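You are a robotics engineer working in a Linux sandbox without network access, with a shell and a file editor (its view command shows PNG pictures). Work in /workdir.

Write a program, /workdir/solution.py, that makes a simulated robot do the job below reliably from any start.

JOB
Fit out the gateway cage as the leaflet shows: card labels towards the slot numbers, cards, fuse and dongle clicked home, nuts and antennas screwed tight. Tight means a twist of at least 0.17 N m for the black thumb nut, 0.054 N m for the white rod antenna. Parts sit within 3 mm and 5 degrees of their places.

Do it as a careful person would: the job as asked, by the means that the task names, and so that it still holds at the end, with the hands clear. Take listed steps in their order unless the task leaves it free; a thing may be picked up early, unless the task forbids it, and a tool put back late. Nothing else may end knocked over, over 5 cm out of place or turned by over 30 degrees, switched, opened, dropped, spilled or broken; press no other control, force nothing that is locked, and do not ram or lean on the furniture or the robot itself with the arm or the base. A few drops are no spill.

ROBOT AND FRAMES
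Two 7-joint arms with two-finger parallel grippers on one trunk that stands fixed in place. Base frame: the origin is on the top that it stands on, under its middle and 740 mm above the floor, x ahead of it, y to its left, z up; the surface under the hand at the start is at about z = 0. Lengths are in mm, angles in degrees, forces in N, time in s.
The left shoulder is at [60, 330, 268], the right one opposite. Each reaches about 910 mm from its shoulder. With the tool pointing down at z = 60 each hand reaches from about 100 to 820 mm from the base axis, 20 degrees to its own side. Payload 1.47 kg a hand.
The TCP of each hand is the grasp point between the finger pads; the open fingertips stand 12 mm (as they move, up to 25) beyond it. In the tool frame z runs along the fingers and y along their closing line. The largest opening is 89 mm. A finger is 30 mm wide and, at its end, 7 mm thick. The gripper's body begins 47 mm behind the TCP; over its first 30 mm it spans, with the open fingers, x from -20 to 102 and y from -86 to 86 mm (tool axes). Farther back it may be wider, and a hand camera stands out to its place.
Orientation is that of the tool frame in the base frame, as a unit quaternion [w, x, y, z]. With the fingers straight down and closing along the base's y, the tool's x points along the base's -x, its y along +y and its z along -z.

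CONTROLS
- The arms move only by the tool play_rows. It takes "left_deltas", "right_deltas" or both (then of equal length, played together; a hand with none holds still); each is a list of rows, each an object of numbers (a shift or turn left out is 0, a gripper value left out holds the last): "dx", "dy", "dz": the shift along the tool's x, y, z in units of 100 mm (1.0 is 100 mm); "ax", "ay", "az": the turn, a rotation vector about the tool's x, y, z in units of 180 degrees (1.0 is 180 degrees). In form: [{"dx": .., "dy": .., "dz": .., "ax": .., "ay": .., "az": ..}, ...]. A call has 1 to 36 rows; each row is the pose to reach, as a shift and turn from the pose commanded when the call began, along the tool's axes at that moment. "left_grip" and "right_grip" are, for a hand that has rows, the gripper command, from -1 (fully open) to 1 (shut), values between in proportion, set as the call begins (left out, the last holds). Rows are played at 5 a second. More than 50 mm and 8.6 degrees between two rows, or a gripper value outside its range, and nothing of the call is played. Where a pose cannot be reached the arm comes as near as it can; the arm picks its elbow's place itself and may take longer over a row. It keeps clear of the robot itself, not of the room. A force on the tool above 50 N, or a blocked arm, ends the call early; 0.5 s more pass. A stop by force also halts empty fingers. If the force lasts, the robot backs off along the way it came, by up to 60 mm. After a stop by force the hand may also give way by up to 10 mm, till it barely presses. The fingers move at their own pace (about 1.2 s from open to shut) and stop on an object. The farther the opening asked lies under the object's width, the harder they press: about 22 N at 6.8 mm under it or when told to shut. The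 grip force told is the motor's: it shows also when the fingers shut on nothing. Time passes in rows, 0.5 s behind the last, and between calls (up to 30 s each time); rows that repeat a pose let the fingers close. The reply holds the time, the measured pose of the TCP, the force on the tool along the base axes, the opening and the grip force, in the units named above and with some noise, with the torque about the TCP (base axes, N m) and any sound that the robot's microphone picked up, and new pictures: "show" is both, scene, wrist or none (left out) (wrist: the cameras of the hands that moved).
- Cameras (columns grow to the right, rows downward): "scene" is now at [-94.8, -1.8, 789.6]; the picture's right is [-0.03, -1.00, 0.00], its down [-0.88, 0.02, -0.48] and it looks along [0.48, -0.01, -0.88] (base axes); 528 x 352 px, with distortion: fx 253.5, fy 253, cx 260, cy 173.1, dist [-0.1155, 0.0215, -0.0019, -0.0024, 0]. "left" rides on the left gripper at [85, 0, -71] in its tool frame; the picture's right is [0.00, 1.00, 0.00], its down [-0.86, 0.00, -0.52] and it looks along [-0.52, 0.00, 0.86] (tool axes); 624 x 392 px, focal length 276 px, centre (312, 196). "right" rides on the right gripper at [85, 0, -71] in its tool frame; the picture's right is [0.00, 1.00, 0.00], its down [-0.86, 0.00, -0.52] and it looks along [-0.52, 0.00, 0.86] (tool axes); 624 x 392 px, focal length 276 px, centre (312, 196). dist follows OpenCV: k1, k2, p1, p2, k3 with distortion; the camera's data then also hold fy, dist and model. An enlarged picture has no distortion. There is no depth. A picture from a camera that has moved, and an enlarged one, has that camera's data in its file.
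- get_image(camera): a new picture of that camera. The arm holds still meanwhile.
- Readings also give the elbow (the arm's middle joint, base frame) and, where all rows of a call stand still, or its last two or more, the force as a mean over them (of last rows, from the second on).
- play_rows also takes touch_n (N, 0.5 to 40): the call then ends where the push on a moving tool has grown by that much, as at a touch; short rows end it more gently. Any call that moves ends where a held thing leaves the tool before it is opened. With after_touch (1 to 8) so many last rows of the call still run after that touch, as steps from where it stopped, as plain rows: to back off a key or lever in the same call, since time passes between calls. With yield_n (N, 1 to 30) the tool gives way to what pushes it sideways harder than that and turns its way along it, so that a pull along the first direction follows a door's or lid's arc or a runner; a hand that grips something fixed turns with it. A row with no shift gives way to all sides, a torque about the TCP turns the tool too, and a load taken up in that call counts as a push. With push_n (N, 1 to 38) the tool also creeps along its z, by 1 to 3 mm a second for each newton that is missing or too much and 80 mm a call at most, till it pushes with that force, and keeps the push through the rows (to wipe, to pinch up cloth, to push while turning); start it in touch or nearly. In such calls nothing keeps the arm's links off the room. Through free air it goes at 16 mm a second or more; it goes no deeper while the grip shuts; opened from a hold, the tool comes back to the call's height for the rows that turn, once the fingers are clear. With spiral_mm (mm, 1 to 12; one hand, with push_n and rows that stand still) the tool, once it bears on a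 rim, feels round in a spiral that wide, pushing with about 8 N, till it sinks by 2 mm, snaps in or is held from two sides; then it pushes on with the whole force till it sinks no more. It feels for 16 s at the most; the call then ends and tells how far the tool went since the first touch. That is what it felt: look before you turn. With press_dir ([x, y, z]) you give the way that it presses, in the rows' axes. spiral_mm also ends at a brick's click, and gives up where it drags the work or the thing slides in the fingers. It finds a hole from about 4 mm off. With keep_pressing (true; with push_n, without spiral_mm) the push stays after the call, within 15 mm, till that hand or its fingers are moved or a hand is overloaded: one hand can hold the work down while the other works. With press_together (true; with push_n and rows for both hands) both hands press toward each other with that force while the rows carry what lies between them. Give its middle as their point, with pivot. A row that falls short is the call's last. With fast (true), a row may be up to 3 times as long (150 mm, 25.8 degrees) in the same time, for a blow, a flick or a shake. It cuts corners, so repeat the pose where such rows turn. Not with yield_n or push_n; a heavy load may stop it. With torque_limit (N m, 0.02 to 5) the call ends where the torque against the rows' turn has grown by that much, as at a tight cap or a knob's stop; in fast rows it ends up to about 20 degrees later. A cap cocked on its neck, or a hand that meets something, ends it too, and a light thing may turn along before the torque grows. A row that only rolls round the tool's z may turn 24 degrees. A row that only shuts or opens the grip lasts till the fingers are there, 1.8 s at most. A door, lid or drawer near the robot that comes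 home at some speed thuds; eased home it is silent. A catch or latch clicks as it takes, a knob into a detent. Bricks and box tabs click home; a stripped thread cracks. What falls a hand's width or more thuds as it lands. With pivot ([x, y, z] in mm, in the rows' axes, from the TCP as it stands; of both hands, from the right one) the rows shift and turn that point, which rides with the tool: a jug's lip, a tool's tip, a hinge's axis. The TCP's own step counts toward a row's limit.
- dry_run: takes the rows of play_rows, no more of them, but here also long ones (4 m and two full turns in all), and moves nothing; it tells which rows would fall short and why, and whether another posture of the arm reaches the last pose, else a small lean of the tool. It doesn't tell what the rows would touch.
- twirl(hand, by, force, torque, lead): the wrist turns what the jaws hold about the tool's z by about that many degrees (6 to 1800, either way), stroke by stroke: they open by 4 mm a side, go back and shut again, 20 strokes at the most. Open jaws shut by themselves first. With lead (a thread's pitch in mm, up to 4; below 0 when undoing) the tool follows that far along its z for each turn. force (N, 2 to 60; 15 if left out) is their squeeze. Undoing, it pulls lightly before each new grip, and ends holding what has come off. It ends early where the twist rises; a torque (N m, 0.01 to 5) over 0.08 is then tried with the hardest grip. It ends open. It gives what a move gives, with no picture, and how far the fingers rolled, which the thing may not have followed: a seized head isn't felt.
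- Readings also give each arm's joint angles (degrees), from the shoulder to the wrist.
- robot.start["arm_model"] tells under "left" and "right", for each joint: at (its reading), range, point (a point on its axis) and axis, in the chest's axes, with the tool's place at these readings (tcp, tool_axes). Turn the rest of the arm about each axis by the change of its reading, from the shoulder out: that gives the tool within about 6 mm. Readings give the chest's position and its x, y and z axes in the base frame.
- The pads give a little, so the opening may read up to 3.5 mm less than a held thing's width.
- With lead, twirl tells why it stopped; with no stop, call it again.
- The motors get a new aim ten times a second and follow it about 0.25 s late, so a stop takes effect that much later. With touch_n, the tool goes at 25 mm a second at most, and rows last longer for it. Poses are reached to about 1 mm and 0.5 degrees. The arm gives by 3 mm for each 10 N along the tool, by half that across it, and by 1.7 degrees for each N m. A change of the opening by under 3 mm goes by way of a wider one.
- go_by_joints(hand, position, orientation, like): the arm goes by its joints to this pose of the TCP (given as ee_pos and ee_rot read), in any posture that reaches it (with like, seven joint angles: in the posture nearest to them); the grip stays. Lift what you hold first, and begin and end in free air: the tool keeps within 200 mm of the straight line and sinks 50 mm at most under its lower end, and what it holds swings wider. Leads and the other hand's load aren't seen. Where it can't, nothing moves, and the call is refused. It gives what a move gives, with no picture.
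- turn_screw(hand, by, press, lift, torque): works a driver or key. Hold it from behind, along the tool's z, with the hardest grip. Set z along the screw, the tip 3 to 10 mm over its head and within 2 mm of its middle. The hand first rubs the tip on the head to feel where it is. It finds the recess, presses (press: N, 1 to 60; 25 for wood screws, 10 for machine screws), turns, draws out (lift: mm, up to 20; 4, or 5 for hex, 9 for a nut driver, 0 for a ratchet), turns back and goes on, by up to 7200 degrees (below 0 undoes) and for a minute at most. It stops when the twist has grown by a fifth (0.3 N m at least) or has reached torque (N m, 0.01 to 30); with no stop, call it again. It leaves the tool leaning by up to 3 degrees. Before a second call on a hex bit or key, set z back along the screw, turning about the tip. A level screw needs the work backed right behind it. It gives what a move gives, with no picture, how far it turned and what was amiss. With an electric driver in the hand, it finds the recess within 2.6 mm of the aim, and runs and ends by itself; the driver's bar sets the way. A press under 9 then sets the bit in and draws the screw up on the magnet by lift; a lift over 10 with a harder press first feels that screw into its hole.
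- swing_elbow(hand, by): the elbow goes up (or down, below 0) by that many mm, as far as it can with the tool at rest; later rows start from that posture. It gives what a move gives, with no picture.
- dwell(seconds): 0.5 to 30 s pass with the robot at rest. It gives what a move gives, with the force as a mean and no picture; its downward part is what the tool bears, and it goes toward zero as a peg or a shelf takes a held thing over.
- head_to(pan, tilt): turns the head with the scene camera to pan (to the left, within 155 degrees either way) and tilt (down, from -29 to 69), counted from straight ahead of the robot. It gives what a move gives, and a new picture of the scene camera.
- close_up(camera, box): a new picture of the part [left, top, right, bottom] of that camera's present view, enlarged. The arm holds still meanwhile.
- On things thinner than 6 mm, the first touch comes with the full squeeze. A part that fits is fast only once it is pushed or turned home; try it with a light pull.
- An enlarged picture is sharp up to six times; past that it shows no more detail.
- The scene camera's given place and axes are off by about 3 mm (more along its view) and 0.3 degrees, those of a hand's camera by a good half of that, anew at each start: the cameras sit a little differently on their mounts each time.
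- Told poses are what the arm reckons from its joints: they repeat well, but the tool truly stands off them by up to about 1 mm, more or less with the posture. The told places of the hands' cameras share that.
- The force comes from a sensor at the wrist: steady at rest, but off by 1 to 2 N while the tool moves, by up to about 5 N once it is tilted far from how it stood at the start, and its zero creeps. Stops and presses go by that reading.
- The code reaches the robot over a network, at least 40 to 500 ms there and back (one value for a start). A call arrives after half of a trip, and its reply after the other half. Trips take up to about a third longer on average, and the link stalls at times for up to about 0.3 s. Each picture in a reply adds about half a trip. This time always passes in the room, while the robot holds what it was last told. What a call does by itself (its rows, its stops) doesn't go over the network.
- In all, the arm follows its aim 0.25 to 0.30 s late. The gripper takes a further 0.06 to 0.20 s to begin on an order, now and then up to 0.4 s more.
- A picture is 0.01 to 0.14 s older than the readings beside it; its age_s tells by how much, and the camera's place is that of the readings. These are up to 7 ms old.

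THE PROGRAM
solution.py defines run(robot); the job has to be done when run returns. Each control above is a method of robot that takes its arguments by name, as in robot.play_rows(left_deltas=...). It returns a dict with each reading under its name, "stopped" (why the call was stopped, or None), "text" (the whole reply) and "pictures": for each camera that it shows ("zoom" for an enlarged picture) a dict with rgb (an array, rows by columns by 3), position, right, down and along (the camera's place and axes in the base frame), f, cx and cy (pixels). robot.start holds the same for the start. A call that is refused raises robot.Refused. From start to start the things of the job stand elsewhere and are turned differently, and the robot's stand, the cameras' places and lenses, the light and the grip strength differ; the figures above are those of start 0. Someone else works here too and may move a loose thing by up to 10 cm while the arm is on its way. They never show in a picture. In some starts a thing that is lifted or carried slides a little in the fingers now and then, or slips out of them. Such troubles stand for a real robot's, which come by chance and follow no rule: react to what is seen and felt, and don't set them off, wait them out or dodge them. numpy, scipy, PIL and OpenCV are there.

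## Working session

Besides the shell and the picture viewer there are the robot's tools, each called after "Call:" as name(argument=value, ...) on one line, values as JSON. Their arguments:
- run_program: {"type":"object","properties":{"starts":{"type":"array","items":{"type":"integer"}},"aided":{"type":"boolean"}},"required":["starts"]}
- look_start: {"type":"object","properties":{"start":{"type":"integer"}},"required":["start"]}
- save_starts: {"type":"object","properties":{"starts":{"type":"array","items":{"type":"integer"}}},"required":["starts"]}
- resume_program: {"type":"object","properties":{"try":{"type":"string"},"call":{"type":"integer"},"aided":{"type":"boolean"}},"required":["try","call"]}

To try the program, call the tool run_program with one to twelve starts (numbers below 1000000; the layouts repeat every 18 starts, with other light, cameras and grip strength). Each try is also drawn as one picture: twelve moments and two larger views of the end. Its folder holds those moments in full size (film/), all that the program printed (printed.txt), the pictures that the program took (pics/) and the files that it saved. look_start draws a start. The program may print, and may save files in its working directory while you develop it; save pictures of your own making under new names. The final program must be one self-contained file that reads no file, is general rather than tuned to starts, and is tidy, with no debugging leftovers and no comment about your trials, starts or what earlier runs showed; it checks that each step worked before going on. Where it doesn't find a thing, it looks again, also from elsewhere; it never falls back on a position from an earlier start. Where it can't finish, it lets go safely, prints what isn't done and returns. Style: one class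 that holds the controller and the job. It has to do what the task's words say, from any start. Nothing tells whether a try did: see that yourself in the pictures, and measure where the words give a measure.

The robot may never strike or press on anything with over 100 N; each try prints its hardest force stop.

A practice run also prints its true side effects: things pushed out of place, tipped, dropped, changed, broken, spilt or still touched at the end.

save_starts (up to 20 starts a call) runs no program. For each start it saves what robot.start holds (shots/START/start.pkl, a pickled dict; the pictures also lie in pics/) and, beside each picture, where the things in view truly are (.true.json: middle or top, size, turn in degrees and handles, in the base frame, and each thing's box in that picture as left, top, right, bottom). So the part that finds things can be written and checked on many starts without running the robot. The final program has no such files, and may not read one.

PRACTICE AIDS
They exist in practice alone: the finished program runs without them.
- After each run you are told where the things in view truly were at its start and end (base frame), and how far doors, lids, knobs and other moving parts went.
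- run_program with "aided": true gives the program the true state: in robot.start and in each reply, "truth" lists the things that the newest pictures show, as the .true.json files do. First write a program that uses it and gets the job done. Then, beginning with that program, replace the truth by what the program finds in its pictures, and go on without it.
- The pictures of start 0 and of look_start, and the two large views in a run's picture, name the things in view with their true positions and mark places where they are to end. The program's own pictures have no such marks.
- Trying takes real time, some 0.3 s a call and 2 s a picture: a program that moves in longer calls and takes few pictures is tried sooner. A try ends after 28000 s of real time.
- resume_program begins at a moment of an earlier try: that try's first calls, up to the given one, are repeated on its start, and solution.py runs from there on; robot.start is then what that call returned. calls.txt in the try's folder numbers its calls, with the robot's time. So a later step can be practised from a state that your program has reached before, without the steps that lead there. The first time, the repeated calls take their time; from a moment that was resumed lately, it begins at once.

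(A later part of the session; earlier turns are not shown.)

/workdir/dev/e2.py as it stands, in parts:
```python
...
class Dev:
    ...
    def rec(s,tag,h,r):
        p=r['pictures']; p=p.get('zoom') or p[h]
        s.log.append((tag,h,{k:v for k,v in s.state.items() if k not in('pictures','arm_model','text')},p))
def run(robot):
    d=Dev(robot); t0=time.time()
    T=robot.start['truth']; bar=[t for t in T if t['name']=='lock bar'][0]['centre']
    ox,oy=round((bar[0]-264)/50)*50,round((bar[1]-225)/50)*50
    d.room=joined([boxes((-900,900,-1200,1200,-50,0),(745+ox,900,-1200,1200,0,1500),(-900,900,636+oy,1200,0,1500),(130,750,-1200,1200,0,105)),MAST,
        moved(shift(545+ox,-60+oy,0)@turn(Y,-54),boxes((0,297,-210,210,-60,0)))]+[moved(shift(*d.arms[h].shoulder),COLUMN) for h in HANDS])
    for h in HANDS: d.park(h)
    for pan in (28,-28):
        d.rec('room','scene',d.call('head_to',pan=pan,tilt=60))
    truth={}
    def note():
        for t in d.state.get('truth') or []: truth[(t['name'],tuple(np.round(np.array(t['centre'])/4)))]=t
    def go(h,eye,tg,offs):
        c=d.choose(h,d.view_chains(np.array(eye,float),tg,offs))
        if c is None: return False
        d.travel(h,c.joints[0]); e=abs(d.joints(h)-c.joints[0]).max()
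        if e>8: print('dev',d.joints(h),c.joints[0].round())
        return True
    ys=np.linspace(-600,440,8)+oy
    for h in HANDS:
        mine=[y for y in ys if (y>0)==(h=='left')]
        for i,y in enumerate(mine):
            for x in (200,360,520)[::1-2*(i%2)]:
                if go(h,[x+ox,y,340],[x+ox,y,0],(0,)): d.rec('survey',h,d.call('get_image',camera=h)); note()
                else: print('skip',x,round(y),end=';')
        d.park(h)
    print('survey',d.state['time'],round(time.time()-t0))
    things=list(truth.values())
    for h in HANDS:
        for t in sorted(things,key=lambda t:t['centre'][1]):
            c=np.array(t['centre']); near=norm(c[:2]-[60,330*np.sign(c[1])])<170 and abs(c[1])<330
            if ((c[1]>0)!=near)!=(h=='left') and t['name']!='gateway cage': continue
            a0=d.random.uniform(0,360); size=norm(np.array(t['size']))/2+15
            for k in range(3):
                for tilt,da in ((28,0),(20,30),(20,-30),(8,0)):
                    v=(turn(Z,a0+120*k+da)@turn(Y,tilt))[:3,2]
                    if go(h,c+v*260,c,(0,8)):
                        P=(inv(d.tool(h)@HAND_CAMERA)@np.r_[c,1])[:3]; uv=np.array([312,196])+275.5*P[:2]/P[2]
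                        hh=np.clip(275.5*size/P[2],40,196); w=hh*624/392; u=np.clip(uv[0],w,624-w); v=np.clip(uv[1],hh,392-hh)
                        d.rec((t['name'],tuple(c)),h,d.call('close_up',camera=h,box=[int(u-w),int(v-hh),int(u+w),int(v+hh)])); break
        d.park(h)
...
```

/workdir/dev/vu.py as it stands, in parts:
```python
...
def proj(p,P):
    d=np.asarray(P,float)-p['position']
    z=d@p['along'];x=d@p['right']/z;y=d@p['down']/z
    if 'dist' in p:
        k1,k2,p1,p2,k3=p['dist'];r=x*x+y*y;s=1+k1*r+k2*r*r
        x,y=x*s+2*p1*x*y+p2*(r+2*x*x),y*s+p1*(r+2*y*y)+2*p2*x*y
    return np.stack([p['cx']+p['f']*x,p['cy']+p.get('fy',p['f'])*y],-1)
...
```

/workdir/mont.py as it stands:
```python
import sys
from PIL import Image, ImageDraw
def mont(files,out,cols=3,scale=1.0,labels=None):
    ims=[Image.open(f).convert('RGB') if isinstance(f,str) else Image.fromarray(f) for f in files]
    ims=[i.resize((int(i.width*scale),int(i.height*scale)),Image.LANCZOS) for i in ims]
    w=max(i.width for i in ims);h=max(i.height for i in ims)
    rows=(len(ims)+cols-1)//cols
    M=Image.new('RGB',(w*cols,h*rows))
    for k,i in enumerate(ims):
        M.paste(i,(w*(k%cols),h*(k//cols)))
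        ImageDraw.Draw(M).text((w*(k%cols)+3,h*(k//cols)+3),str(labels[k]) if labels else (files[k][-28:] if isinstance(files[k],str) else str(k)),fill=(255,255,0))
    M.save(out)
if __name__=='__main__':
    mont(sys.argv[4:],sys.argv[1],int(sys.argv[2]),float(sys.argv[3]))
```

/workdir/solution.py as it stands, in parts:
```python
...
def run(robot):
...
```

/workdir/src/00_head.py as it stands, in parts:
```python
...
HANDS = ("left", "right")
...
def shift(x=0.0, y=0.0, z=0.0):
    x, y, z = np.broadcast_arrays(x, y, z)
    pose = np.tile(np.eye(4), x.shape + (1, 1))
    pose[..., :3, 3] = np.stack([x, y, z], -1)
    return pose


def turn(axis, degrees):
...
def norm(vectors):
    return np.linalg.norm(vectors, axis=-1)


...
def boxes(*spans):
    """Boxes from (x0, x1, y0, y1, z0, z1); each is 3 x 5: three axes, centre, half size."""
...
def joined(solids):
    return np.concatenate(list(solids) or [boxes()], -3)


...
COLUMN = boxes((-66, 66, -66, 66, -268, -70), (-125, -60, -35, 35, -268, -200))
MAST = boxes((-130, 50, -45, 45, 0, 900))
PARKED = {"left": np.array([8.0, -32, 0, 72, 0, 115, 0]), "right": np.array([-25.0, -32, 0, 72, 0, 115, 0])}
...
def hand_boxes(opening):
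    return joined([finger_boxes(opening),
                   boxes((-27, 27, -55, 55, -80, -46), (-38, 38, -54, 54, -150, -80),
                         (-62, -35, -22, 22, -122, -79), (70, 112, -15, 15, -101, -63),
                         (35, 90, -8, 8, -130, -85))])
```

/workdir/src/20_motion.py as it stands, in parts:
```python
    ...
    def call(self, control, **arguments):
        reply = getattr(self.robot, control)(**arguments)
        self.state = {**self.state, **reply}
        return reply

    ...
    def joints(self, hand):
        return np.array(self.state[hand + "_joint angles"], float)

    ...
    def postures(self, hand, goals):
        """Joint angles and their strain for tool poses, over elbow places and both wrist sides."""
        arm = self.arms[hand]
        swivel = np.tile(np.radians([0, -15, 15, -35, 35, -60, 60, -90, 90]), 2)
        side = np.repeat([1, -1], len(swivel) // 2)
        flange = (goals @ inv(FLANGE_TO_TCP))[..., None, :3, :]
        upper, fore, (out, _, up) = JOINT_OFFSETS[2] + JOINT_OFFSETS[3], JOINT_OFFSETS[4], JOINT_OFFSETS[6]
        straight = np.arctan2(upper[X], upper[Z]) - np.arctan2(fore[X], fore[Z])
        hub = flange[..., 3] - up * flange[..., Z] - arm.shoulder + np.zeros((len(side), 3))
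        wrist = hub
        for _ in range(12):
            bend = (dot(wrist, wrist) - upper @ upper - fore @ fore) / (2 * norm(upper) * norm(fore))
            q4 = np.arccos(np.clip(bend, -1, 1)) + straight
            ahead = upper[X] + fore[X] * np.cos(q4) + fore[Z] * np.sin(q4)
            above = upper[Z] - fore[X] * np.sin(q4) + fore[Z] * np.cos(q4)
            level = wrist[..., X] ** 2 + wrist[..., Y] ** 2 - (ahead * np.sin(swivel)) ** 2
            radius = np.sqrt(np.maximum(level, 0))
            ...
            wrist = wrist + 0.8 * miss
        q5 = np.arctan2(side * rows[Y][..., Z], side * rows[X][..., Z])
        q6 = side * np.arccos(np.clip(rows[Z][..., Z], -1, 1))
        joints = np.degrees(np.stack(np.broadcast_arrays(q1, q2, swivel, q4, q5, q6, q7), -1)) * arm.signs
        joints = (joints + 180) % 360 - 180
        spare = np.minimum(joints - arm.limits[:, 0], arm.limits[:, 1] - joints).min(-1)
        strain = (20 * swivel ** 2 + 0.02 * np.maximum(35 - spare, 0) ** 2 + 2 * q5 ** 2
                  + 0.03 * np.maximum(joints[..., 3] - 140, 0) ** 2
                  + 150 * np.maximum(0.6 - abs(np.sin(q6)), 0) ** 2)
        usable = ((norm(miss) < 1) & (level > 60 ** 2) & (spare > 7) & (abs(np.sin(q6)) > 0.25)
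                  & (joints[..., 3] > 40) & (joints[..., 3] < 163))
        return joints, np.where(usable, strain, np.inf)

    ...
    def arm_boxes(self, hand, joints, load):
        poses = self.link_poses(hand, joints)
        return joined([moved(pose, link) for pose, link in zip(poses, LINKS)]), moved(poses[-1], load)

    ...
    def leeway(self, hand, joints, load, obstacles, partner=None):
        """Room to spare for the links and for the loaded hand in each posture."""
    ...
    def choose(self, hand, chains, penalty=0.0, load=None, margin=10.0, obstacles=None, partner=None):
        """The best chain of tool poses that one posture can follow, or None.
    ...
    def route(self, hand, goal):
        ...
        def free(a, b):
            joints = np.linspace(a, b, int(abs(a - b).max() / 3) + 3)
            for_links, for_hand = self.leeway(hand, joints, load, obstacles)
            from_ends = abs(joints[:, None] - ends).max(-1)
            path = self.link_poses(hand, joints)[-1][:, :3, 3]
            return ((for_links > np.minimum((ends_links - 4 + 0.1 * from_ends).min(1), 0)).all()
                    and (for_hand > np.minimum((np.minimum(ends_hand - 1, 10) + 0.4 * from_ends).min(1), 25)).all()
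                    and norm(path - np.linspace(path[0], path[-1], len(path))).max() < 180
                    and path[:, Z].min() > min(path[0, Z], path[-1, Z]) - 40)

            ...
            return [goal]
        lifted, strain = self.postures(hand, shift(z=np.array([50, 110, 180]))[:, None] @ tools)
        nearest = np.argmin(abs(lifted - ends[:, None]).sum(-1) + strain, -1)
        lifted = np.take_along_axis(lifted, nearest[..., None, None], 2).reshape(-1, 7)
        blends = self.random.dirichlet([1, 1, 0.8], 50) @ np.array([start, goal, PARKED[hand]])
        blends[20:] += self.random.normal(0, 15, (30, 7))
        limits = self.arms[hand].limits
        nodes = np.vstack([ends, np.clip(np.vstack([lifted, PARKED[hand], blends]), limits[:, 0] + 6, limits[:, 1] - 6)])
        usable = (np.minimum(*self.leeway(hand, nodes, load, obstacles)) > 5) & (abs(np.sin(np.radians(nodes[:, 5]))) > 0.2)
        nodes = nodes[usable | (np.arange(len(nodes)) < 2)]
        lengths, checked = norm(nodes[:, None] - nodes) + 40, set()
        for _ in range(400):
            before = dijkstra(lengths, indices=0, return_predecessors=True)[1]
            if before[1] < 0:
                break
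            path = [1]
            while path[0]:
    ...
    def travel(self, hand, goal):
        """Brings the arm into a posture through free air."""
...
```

Call:
run_program(starts=[0], aided=true)

```text
start 0: the program crashed; ended at 23 s after 16 calls; force stops 0; side effects: none; picture: runs/008_start0/film.png
truly, at the start (base frame, mm): gateway cage middle [336.0, -60.0, 51.0], turned -90.0 degrees; white dust filter middle [408.0, -421.0, 48.0], turned -90.0 degrees; fan cassette middle [397.0, -336.0, 48.0], turned -36.0 degrees; lock bar middle [264.0, 224.0, 16.0], turned -90.0 degrees; red supply card middle [408.0, 185.0, 48.0], turned -90.0 degrees; green input card middle [206.0, -186.0, 12.0], turned 167.0 degrees; yellow radio card middle [489.0, 351.0, 49.0], turned 133.0 degrees; black logic card middle [429.0, -201.0, 38.0], turned -89.0 degrees; green input card middle [359.0, 130.0, 48.0], turned -73.0 degrees; blue network card middle [485.0, 60.0, 12.0], turned -25.0 degrees; orange radio card middle [408.0, 224.0, 48.0], turned -90.0 degrees; black thumb nut middle [189.0, -48.0, 9.0], turned -115.0 degrees; black thumb nut middle [163.0, 206.0, 9.0], turned 164.0 degrees; brown fuse carrier middle [486.0, -75.0, 17.0], turned -39.0 degrees; purple licence dongle middle [286.0, -370.0, 26.0], turned -90.0 degrees; white rod antenna middle [286.0, -265.0, 36.0], turned -90.0 degrees
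truly, at the end (base frame, mm): gateway cage middle [336.0, -60.0, 51.0], turned -90.0 degrees; white dust filter middle [408.0, -421.0, 48.0], turned -90.0 degrees; fan cassette middle [397.0, -336.0, 48.0], turned -36.0 degrees; lock bar middle [264.0, 224.0, 16.0], turned -90.0 degrees; red supply card middle [408.0, 185.0, 48.0], turned -90.0 degrees; green input card middle [206.0, -186.0, 12.0], turned 167.0 degrees; yellow radio card middle [489.0, 351.0, 49.0], turned 133.0 degrees; black logic card middle [429.0, -201.0, 38.0], turned -89.0 degrees; green input card middle [359.0, 130.0, 48.0], turned -73.0 degrees; blue network card middle [485.0, 60.0, 12.0], turned -25.0 degrees; orange radio card middle [408.0, 224.0, 48.0], turned -90.0 degrees; black thumb nut middle [189.0, -48.0, 9.0], turned -115.0 degrees; black thumb nut middle [163.0, 206.0, 9.0], turned 164.0 degrees; purple licence dongle middle [286.0, -370.0, 26.0], turned -90.0 degrees; white rod antenna middle [286.0, -265.0, 36.0], turned -90.0 degrees; white rod antenna middle [286.0, -315.0, 36.0], turned -90.0 degrees
dev [  -3.6    2.4  -10.2  115.9   32.2   72.6 -116.6] [ -14.    3.    0.  116.   32.   73. -116.]
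Traceback (most recent call last):
  File "solution.py", line 438, in run
    if go(h,[x+ox,y,340],[x+ox,y,0],(0,)): d.rec('survey',h,d.call('get_image',camera=h)); note()
       ~~^^^^^^^^^^^^^^^^^^^^^^^^^^^^^^^^
  File "solution.py", line 430, in go
    d.travel(h,c.joints[0]); e=abs(d.joints(h)-c.joints[0]).max()
    ~~~~~~~~^^^^^^^^^^^^^^^
  File "solution.py", line 385, in travel
    for joints in self.route(hand, goal):
                  ~~~~~~~~~~^^^^^^^^^^^^
  File "solution.py", line 377, in route
    raise RuntimeError(f"no free way for the {hand} arm")
RuntimeError: no free way for the left arm
```

```bash
cd /workdir; cat > dev/mock.py <<'E'
import pickle,sys,json,os,traceback
sys.path.insert(0,'/workdir')
import solution as S
from solution import *
np.set_printoptions(precision=1,suppress=True,linewidth=170)
class Mock:
    class Refused(Exception): pass
    def __init__(s,n):
        s.start=pickle.load(open(f'/workdir/shots/{n}/start.pkl','rb')); s.start['truth']=json.load(open(f'/workdir/shots/{n}/pics/000_scene.true.json'))['things']; s.n=0
    def go_by_joints(s,hand,position,orientation,like):
        s.n+=1; return {hand+'_ee_pos':position,hand+'_ee_rot':orientation,hand+'_joint angles':like,'stopped':None}
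    def head_to(s,**k): return {'pictures':s.start['pictures']}
    get_image=close_up=head_to
os.chdir('/tmp')
for n in map(int,sys.argv[1:]):
    m=Mock(n)
    try: run(m); print(n,'moves',m.n)
    except RuntimeError as e:
        tb=e.__traceback__
        while tb.tb_next: tb=tb.tb_next
        L=tb.tb_frame.f_locals; print(n,e,L['ends'],L['ends_links'],L['ends_hand'],L['tools'][:,:3,3],len(L['nodes']))
E
python3 dev/mock.py 0 6 13; cat runs/008_start0/calls.txt | tail -3
```

```text
0 no free way for the left arm [[   8.9  -37.2  -15.   147.4    5.6   96.4 -151.7]
 [  -5.3  -36.5    0.   148.3  -17.5   94.2  147.4]] [18. 18.] [25. 25.] [[231.2 309.4 235.3]
 [231.2 422.  235.3]] 51
6 no free way for the right arm [[  72.   -47.9  -38.9  124.5  -27.9   95.5 -139.4]
 [ -25.   -32.     0.    72.     0.   115.  -120. ]] [18. 18.] [25. 25.] [[ 367.5 -280.9  349.1]
 [ 262.3 -424.3  664.9]] 59
survey 0.0 0
13 no free way for the left arm [[   8.   -32.     0.    72.     0.   115.   103.2]
 [  64.6  -11.6    0.   133.4  -10.9   65.4 -129.2]] [18. 18.] [25. 25.] [[281.1 299.  665. ]
 [252.   10.6 199.7]] 55
14 20.8 s get_image
15 22.7 s go_by_joints
16 23.0 s get_image
```

```bash
cd /workdir; sed -i 's/0.4 \* from_ends).min(1), 25))/0.4 * from_ends).min(1), 22))/' src/20_motion.py
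cat > mk2.py <<'E'
s=open('/workdir/src/00_head.py').read()+open('/workdir/dev/e2.py').read().replace('#MOTION',open('/workdir/src/20_motion.py').read())
open('/workdir/solution.py','w').write(s)
E
python3 mk2.py; time python3 dev/mock.py {0..17}
```

```text
survey 0.0 1
end 0.0 3 16 3
0 moves 96
survey 0.0 0
1 no free way for the left arm [[   5.2   18.2    0.   110.4   41.4   82.2 -113.6]
 [ 135.4    8.7   15.   150.   146.   -65.4    6.4]] [18. 18.] [25.  12.8] [[477.3 136.8 171.7]
 [ 35.2 156.4 145.5]] 42
survey 0.0 0
2 no free way for the left arm [[  52.4  -14.6    0.   143.7   13.1   73.2  143.9]
 [  29.6  -22.9   35.   146.8 -151.8  -47.2   55.9]] [18.   3.6] [17.7 12.3] [[187.2  85.4 155.5]
 [ 90.9  80.4 160.8]] 32
survey 0.0 0
end 0.0 1 16 6
3 moves 98
survey 0.0 0
end 0.0 1 16 8
4 moves 98
survey 0.0 0
5 no free way for the left arm [[  53.7  -18.5    0.   145.1   13.4   75.5  145.6]
 [  44.   -21.     0.   152.5 -148.5  -50.8   32.8]] [14.9 11.8] [25. 25.] [[172.2  90.4 168.5]
 [109.1 108.2 174.5]] 36
skip 200 -304;survey 0.0 0
6 no free way for the left arm [[  20.2  -20.6    0.   156.4 -141.9  -47.7   10.6]
 [ 138.8   16.6   15.   148.8  138.6  -64.9   -4.1]] [ 1.6 18. ] [23.  13.5] [[183.9 130.6 162.3]
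 [ 24.9 133.7 128. ]] 9
survey 0.0 0
end 0.0 2 16 11
7 moves 96
survey 0.0 0
end 0.0 1 16 13
8 moves 87
survey 0.0 0
end 0.0 2 16 14
9 moves 92
survey 0.0 0
10 no free way for the left arm [[  8.  -32.    0.   72.    0.  115.  109.9]
 [158.8  63.3 -60.   83.4  -1.9  83.5 115.4]] [18.  16.1] [25.  21.2] [[ 281.   298.8  665. ]
 [ -38.1 -189.4  128.2]] 37
skip 200 341;survey 0.0 0
11 no free way for the left arm [[  8.5   2.3   0.  131.3  42.6  53.5 -57.2]
 [149.   20.1  15.  139.6 150.8 -69.9  10.7]] [18. 18.] [10.7 25. ] [[478.4 163.  153.9]
 [-37.4 181.6 131. ]] 38
survey 0.0 0
end 0.0 2 16 18
12 moves 94
survey 0.0 0
end 0.0 2 16 20
13 moves 91
survey 0.0 0
end 0.0 2 16 22
14 moves 97
survey 0.0 0
15 no free way for the right arm [[  58.4   -1.9    0.   126.    12.9   88.2 -125.5]
 [ 143.4    2.1    0.   142.9  148.4  -68.2   16.1]] [18.  13.4] [25.  12.6] [[ 173.4  -40.8  190.6]
 [  15.3 -128.8  179.6]] 31
survey 0.0 0
end 0.0 2 16 26
16 moves 96
survey 0.0 0
17 no free way for the left arm [[ 13.9 -18.4   0.  148.5  13.3  81.7 145.2]
 [105.8  15.8  35.  151.5 143.1 -68.2 -13.1]] [18.  12.4] [13.3 10.6] [[249.  227.7 156.3]
 [ 78.5 168.1 134. ]] 35
real	0m26.898s
user	0m26.525s
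sys	0m0.182s
```

```bash
cd /workdir; python3 - <<'E'
s=open('src/20_motion.py').read()
s=s.replace('''over elbow places and both wrist sides."""''','''one set for each of several elbow places."""''')
s=s.replace('''        swivel = np.tile(np.radians([0, -15, 15, -35, 35, -60, 60, -90, 90]), 2)
        side = np.repeat([1, -1], len(swivel) // 2)
''','''        swivel = np.radians([0, -15, 15, -35, 35, -60, 60, -90, 90])
''').replace('len(side)','len(swivel)').replace('side * ','')
s=s.replace('0.6 - abs(np.sin(q6))','0.6 - np.sin(q6)').replace('(abs(np.sin(q6)) > 0.25)','(np.sin(q6) > 0.25)').replace('& (joints[..., 3] > 40)','& (abs(joints[..., 0]) < 125) & (joints[..., 3] > 40)')
s=s.replace("(np.minimum(*self.leeway(hand, nodes, load, obstacles)) > 5) & (abs(np.sin(np.radians(nodes[:, 5]))) > 0.2)","np.minimum(*self.leeway(hand, nodes, load, obstacles)) > 5")
open('src/20_motion.py','w').write(s)
s=open('dev/e2.py').read()
s=s.replace("if c is None: return False","if c is None or c.cost>35: return False").replace("offs))\n","offs),margin=20)\n")
open('dev/e2.py','w').write(s)
E
python3 mk2.py; python3 dev/mock.py {0..17} | grep -v '^survey\|^end'
```

```text
0 moves 86
1 moves 82
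2 moves 84
3 moves 83
4 moves 82
5 moves 82
skip 200 290;skip 200 -304;survey 0.0 1
6 moves 87
7 moves 85
8 moves 83
9 moves 85
10 moves 80
skip 200 341;survey 0.0 0
11 moves 91
12 moves 87
13 moves 86
14 moves 85
15 moves 84
16 moves 86
17 moves 84
```

Call:
run_program(starts=[0,6], aided=true)

```text
start 0: the program ran to its end; ended at 307 s after 170 calls; force stops 0; side effects: none; picture: runs/009_start0/film.png
truly, at the start (base frame, mm): gateway cage middle [336.0, -60.0, 51.0], turned -90.0 degrees; white dust filter middle [408.0, -421.0, 48.0], turned -90.0 degrees; fan cassette middle [397.0, -336.0, 48.0], turned -36.0 degrees; lock bar middle [264.0, 224.0, 16.0], turned -90.0 degrees; red supply card middle [408.0, 185.0, 48.0], turned -90.0 degrees; green input card middle [206.0, -186.0, 12.0], turned 167.0 degrees; yellow radio card middle [489.0, 351.0, 49.0], turned 133.0 degrees; black logic card middle [429.0, -201.0, 38.0], turned -89.0 degrees; green input card middle [359.0, 130.0, 48.0], turned -73.0 degrees; blue network card middle [485.0, 60.0, 12.0], turned -25.0 degrees; orange radio card middle [408.0, 224.0, 48.0], turned -90.0 degrees; black thumb nut middle [189.0, -48.0, 9.0], turned -115.0 degrees; black thumb nut middle [163.0, 206.0, 9.0], turned 164.0 degrees; brown fuse carrier middle [486.0, -75.0, 17.0], turned -39.0 degrees; purple licence dongle middle [286.0, -370.0, 26.0], turned -90.0 degrees; white rod antenna middle [286.0, -265.0, 36.0], turned -90.0 degrees
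truly, at the end (base frame, mm): gateway cage middle [336.0, -60.0, 51.0], turned -90.0 degrees; white dust filter middle [408.0, -421.0, 48.0], turned -90.0 degrees; fan cassette middle [397.0, -336.0, 48.0], turned -36.0 degrees; lock bar middle [264.0, 224.0, 16.0], turned -90.0 degrees; red supply card middle [408.0, 185.0, 48.0], turned -90.0 degrees; green input card middle [206.0, -186.0, 12.0], turned 167.0 degrees; yellow radio card middle [489.0, 351.0, 49.0], turned 133.0 degrees; black logic card middle [429.0, -201.0, 38.0], turned -89.0 degrees; green input card middle [359.0, 130.0, 48.0], turned -73.0 degrees; blue network card middle [485.0, 60.0, 12.0], turned -25.0 degrees; orange radio card middle [408.0, 224.0, 48.0], turned -90.0 degrees; black thumb nut middle [189.0, -48.0, 9.0], turned -115.0 degrees; black thumb nut middle [163.0, 206.0, 9.0], turned 164.0 degrees; purple licence dongle middle [286.0, -370.0, 26.0], turned -90.0 degrees; white rod antenna middle [286.0, -265.0, 36.0], turned -90.0 degrees; white rod antenna middle [286.0, -315.0, 36.0], turned -90.0 degrees
dev [  -3.2    2.5  -10.6  115.8   32.1   72.8 -116.7] [ -14.    3.    0.  116.   32.   73. -116.]
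survey 72.0 60
dev [ 29.9  -1.3  13.8 118.9   3.   71.3 -52.6] [ 44.  -1.   0. 119.   3.  71. -52.]
end 306.9 252 17 3

start 6: the program ran to its end; ended at 304 s after 179 calls; force stops 0; side effects: none; picture: runs/009_start6/film.png
truly, at the start (base frame, mm): gateway cage middle [286.0, -210.0, 51.0], turned -90.0 degrees; white dust filter middle [358.0, -571.0, 48.0], turned -90.0 degrees; fan cassette middle [172.0, -295.0, 44.0], turned -172.0 degrees; lock bar middle [214.0, 75.0, 16.0], turned -90.0 degrees; red supply card middle [434.0, -96.0, 11.0], turned -50.0 degrees; green input card middle [358.0, -415.0, 48.0], turned -90.0 degrees; yellow radio card middle [358.0, 155.0, 48.0], turned -90.0 degrees; green input card middle [138.0, 94.0, 9.0], turned 167.0 degrees; blue network card middle [358.0, -5.0, 48.0], turned -90.0 degrees; orange radio card middle [153.0, -119.0, 8.0], turned 178.0 degrees; black thumb nut middle [350.0, 223.0, 9.0], turned -180.0 degrees; black thumb nut middle [453.0, 8.0, 9.0], turned -27.0 degrees; brown fuse carrier middle [480.0, -623.0, 17.0], turned -30.0 degrees; purple licence dongle middle [236.0, -520.0, 26.0], turned -90.0 degrees; white rod antenna middle [236.0, -415.0, 36.0], turned -90.0 degrees; white rod antenna middle [236.0, -465.0, 36.0], turned -90.0 degrees
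truly, at the end (base frame, mm): gateway cage middle [286.0, -210.0, 51.0], turned -90.0 degrees; white dust filter middle [358.0, -571.0, 48.0], turned -90.0 degrees; fan cassette middle [172.0, -295.0, 44.0], turned -172.0 degrees; lock bar middle [214.0, 75.0, 16.0], turned -90.0 degrees; red supply card middle [434.0, -96.0, 11.0], turned -50.0 degrees; green input card middle [358.0, -415.0, 48.0], turned -90.0 degrees; yellow radio card middle [358.0, 155.0, 48.0], turned -90.0 degrees; black logic card middle [42.0, -470.0, 8.0], turned -164.0 degrees; green input card middle [138.0, 94.0, 9.0], turned 167.0 degrees; blue network card middle [358.0, -5.0, 48.0], turned -90.0 degrees; orange radio card middle [153.0, -119.0, 8.0], turned 178.0 degrees; black thumb nut middle [350.0, 223.0, 9.0], turned -180.0 degrees; black thumb nut middle [453.0, 8.0, 9.0], turned -27.0 degrees; brown fuse carrier middle [480.0, -623.0, 17.0], turned -30.0 degrees; purple licence dongle middle [236.0, -520.0, 26.0], turned -90.0 degrees; white rod antenna middle [236.0, -415.0, 36.0], turned -90.0 degrees
skip 200 290;dev [ -58.7   -3.4   -8.4  120.9   24.1   83.  -134.2] [ -67.   -3.    0.  121.   24.   83. -135.]
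skip 200 -304;dev [  22.6   -0.7    9.9  118.4   27.7   79.2 -126.9] [  32.   -1.    0.  119.   28.   79. -127.]
survey 60.7 53
dev [ 41.1   3.1 -14.  123.1  20.9  72.5 -68.6] [ 27.   3.   0. 123.  20.  72. -68.]
dev [ 17.9   1.1 -10.7 108.4  -5.3  62.5  95.1] [  7.   1.   0. 109.  -5.  62.  95.]
end 303.7 261 19 4
```

```bash
cd /workdir
python3 -c "
import sys;sys.path.insert(0,'dev')
from vu import *
from solution import *
st,L=pickle.load(open('runs/009_start6/log.pkl','rb'))
d=Dev(Record(start=st))
def draw(p,B):
    im=cv2.resize(p['rgb'],None,fx=1.5,fy=1.5)
    for b in B:
        c=np.array([b[:,3]+b[:,:3]@(b[:,4]*s) for s in itertools.product((-1,1),repeat=3)])
        dd=c-p['position']
        if ((dd@p['along'])/norm(dd)).min()<.5: continue
        uv=(proj(p,c)*1.5).astype(int)
        for i in range(8):
            for k in (1,2,4):
                if not i&k: cv2.line(im,tuple(map(int,uv[i])),tuple(map(int,uv[i|k])),(255,0,0))
    return im
ims=[]
for p,s in ((st['pictures']['scene'],st),(L[1][3],L[1][2])):
    ims.append(draw(p,joined([joined(d.arm_boxes(h,np.array(s[h+'_joint angles']),hand_boxes(89))) for h in HANDS])))
mont(ims,'v/a.png',2,1)
S=[l[3]['rgb'] for l in L if l[0]=='survey']
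mont([S[i] for i in (0,1,6,8,9,13,14,19,20)],'v/b.png',3,.85)
"
```

```text
(no output)
```

View /workdir/v/a.png

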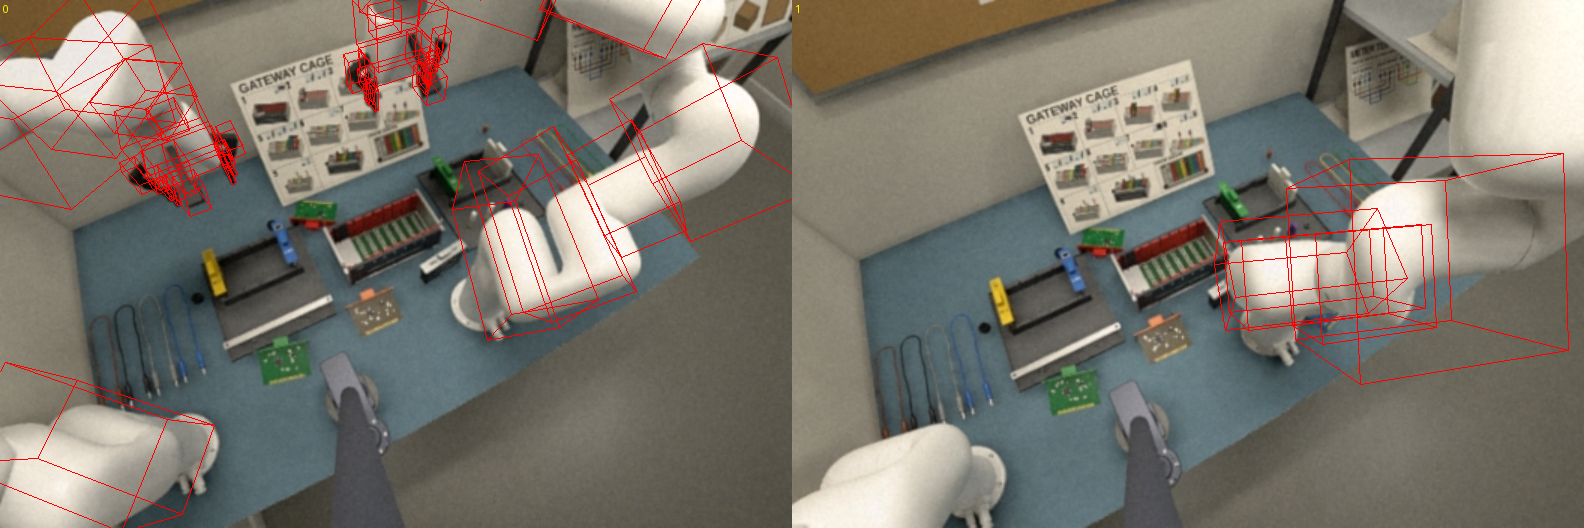

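View /workdir/v/b.png

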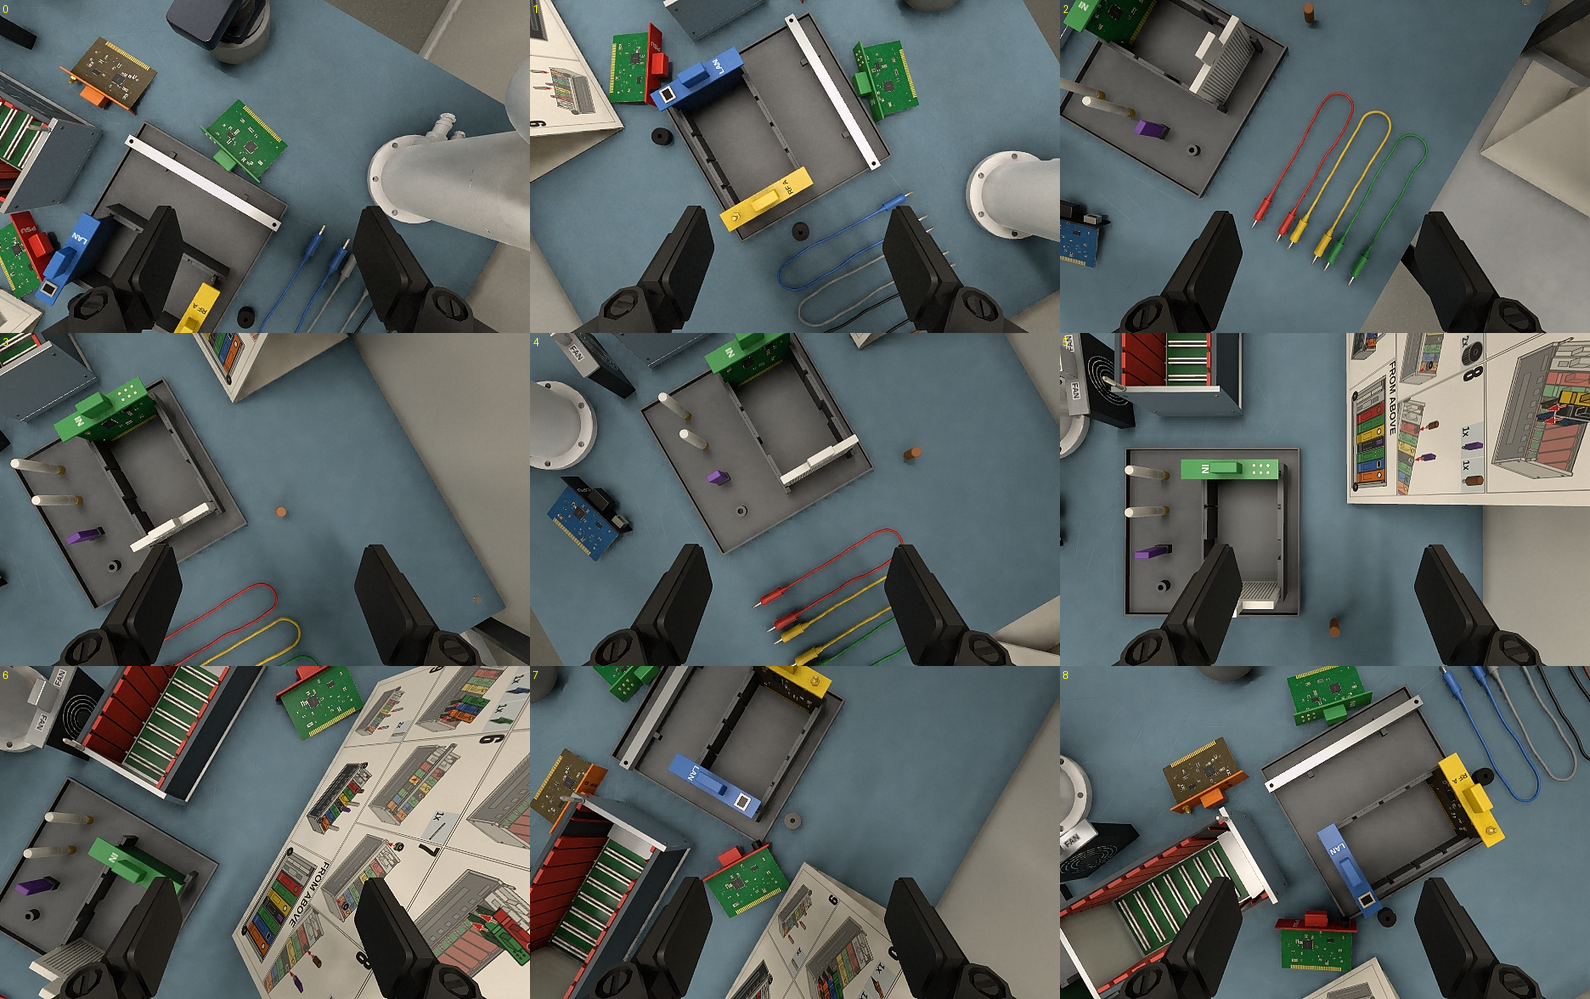

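```bash
cd /workdir; python3 - <<'E'
s=open('dev/e2.py').read()
s=s.replace("(130,750,-1200,1200,0,105))","(130,750,-1200,1200,0,105),(-100,750,-1200,-400,0,105),(150+ox,900,-1500,-800+oy,0,1500))")
s=s.replace("""                else: print('skip',x,round(y),end=';')
""","""                else: print('skip',x,round(y),end=';')
        for y in ([560,700] if h=='left' else [-560,-700]):
            if -700+oy<y<480+oy and go(h,[60,y,340],[60,y,0],(0,)): d.rec('survey',h,d.call('get_image',camera=h)); note()
        c=np.array([t for t in T if t['name']=='gateway cage'][0]['centre'])
        ch=d.choose(h,np.array([shift(c[0],c[1],235)@turn(Z,a)@turn(X,180) for a in range(0,360,30)])[:,None])
        for a in (-135,-45,45,135):
            d.travel(h,np.append(ch.joints[0][:6],a)); d.rec('cal',h,d.call('close_up',camera=h,box=[72,0,552,302]))
        for b in ([50,220,290,371],[334,220,574,371]): d.rec('finger',h,d.call('close_up',camera=h,box=b))
""")
s=s.replace("tuple(np.round(np.array(t['centre'])/4)))]=t","tuple(np.round((np.array(t['centre'])+.5)/20)))]=t").replace("if e>8:","if e>20:")
s=s.replace(" and t['name']!='gateway cage': continue"," or t['name']=='gateway cage': continue")
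open('dev/e2.py','w').write(s)
s=open('src/00_head.py').read()
s=s.replace("MAST = boxes((-130, 50, -45, 45, 0, 900))","MAST = boxes((-130, 30, -40, 40, 0, 900), (-52, 52, -52, 52, 0, 90), (-40, 72, -36, 36, 90, 200))")
open('src/00_head.py','w').write(s)
E
python3 mk2.py; python3 dev/mock.py {0..17} | grep -v '^survey\|^end\|moves'
```

```text
3 no free way for the left arm [[  9.8  -4.7   0.  133.8  23.   71.4 -74.3]
 [119.7 -12.6  15.  160.2 -30.   84.2 161.3]] [18.  15.4] [23.1 22.5] [[379.4 192.  163.9]
 [ 70.  159.1 128.2]] 31
skip 200 290;skip 200 -304;survey 0.0 0
skip 200 341;survey 0.0 0
11 no free way for the left arm [[  55.4  -41.     0.   161.8   17.3   80.  -158.1]
 [ 110.6  -31.8   35.   159.7  -12.6   74.7  114.8]] [18. 18.] [25. 25.] [[100.  151.2 166.2]
 [-21.9 152.2 148. ]] 39
16 no free way for the left arm [[ 34.7  26.8   0.   86.7 -10.8  97.6 102.5]
 [118.6 -15.   15.  161.6 -30.5  84.3 159.8]] [18.  17.7] [25.  21.8] [[468.2 105.2 194.1]
 [ 79.  160.1 132.2]] 33
```

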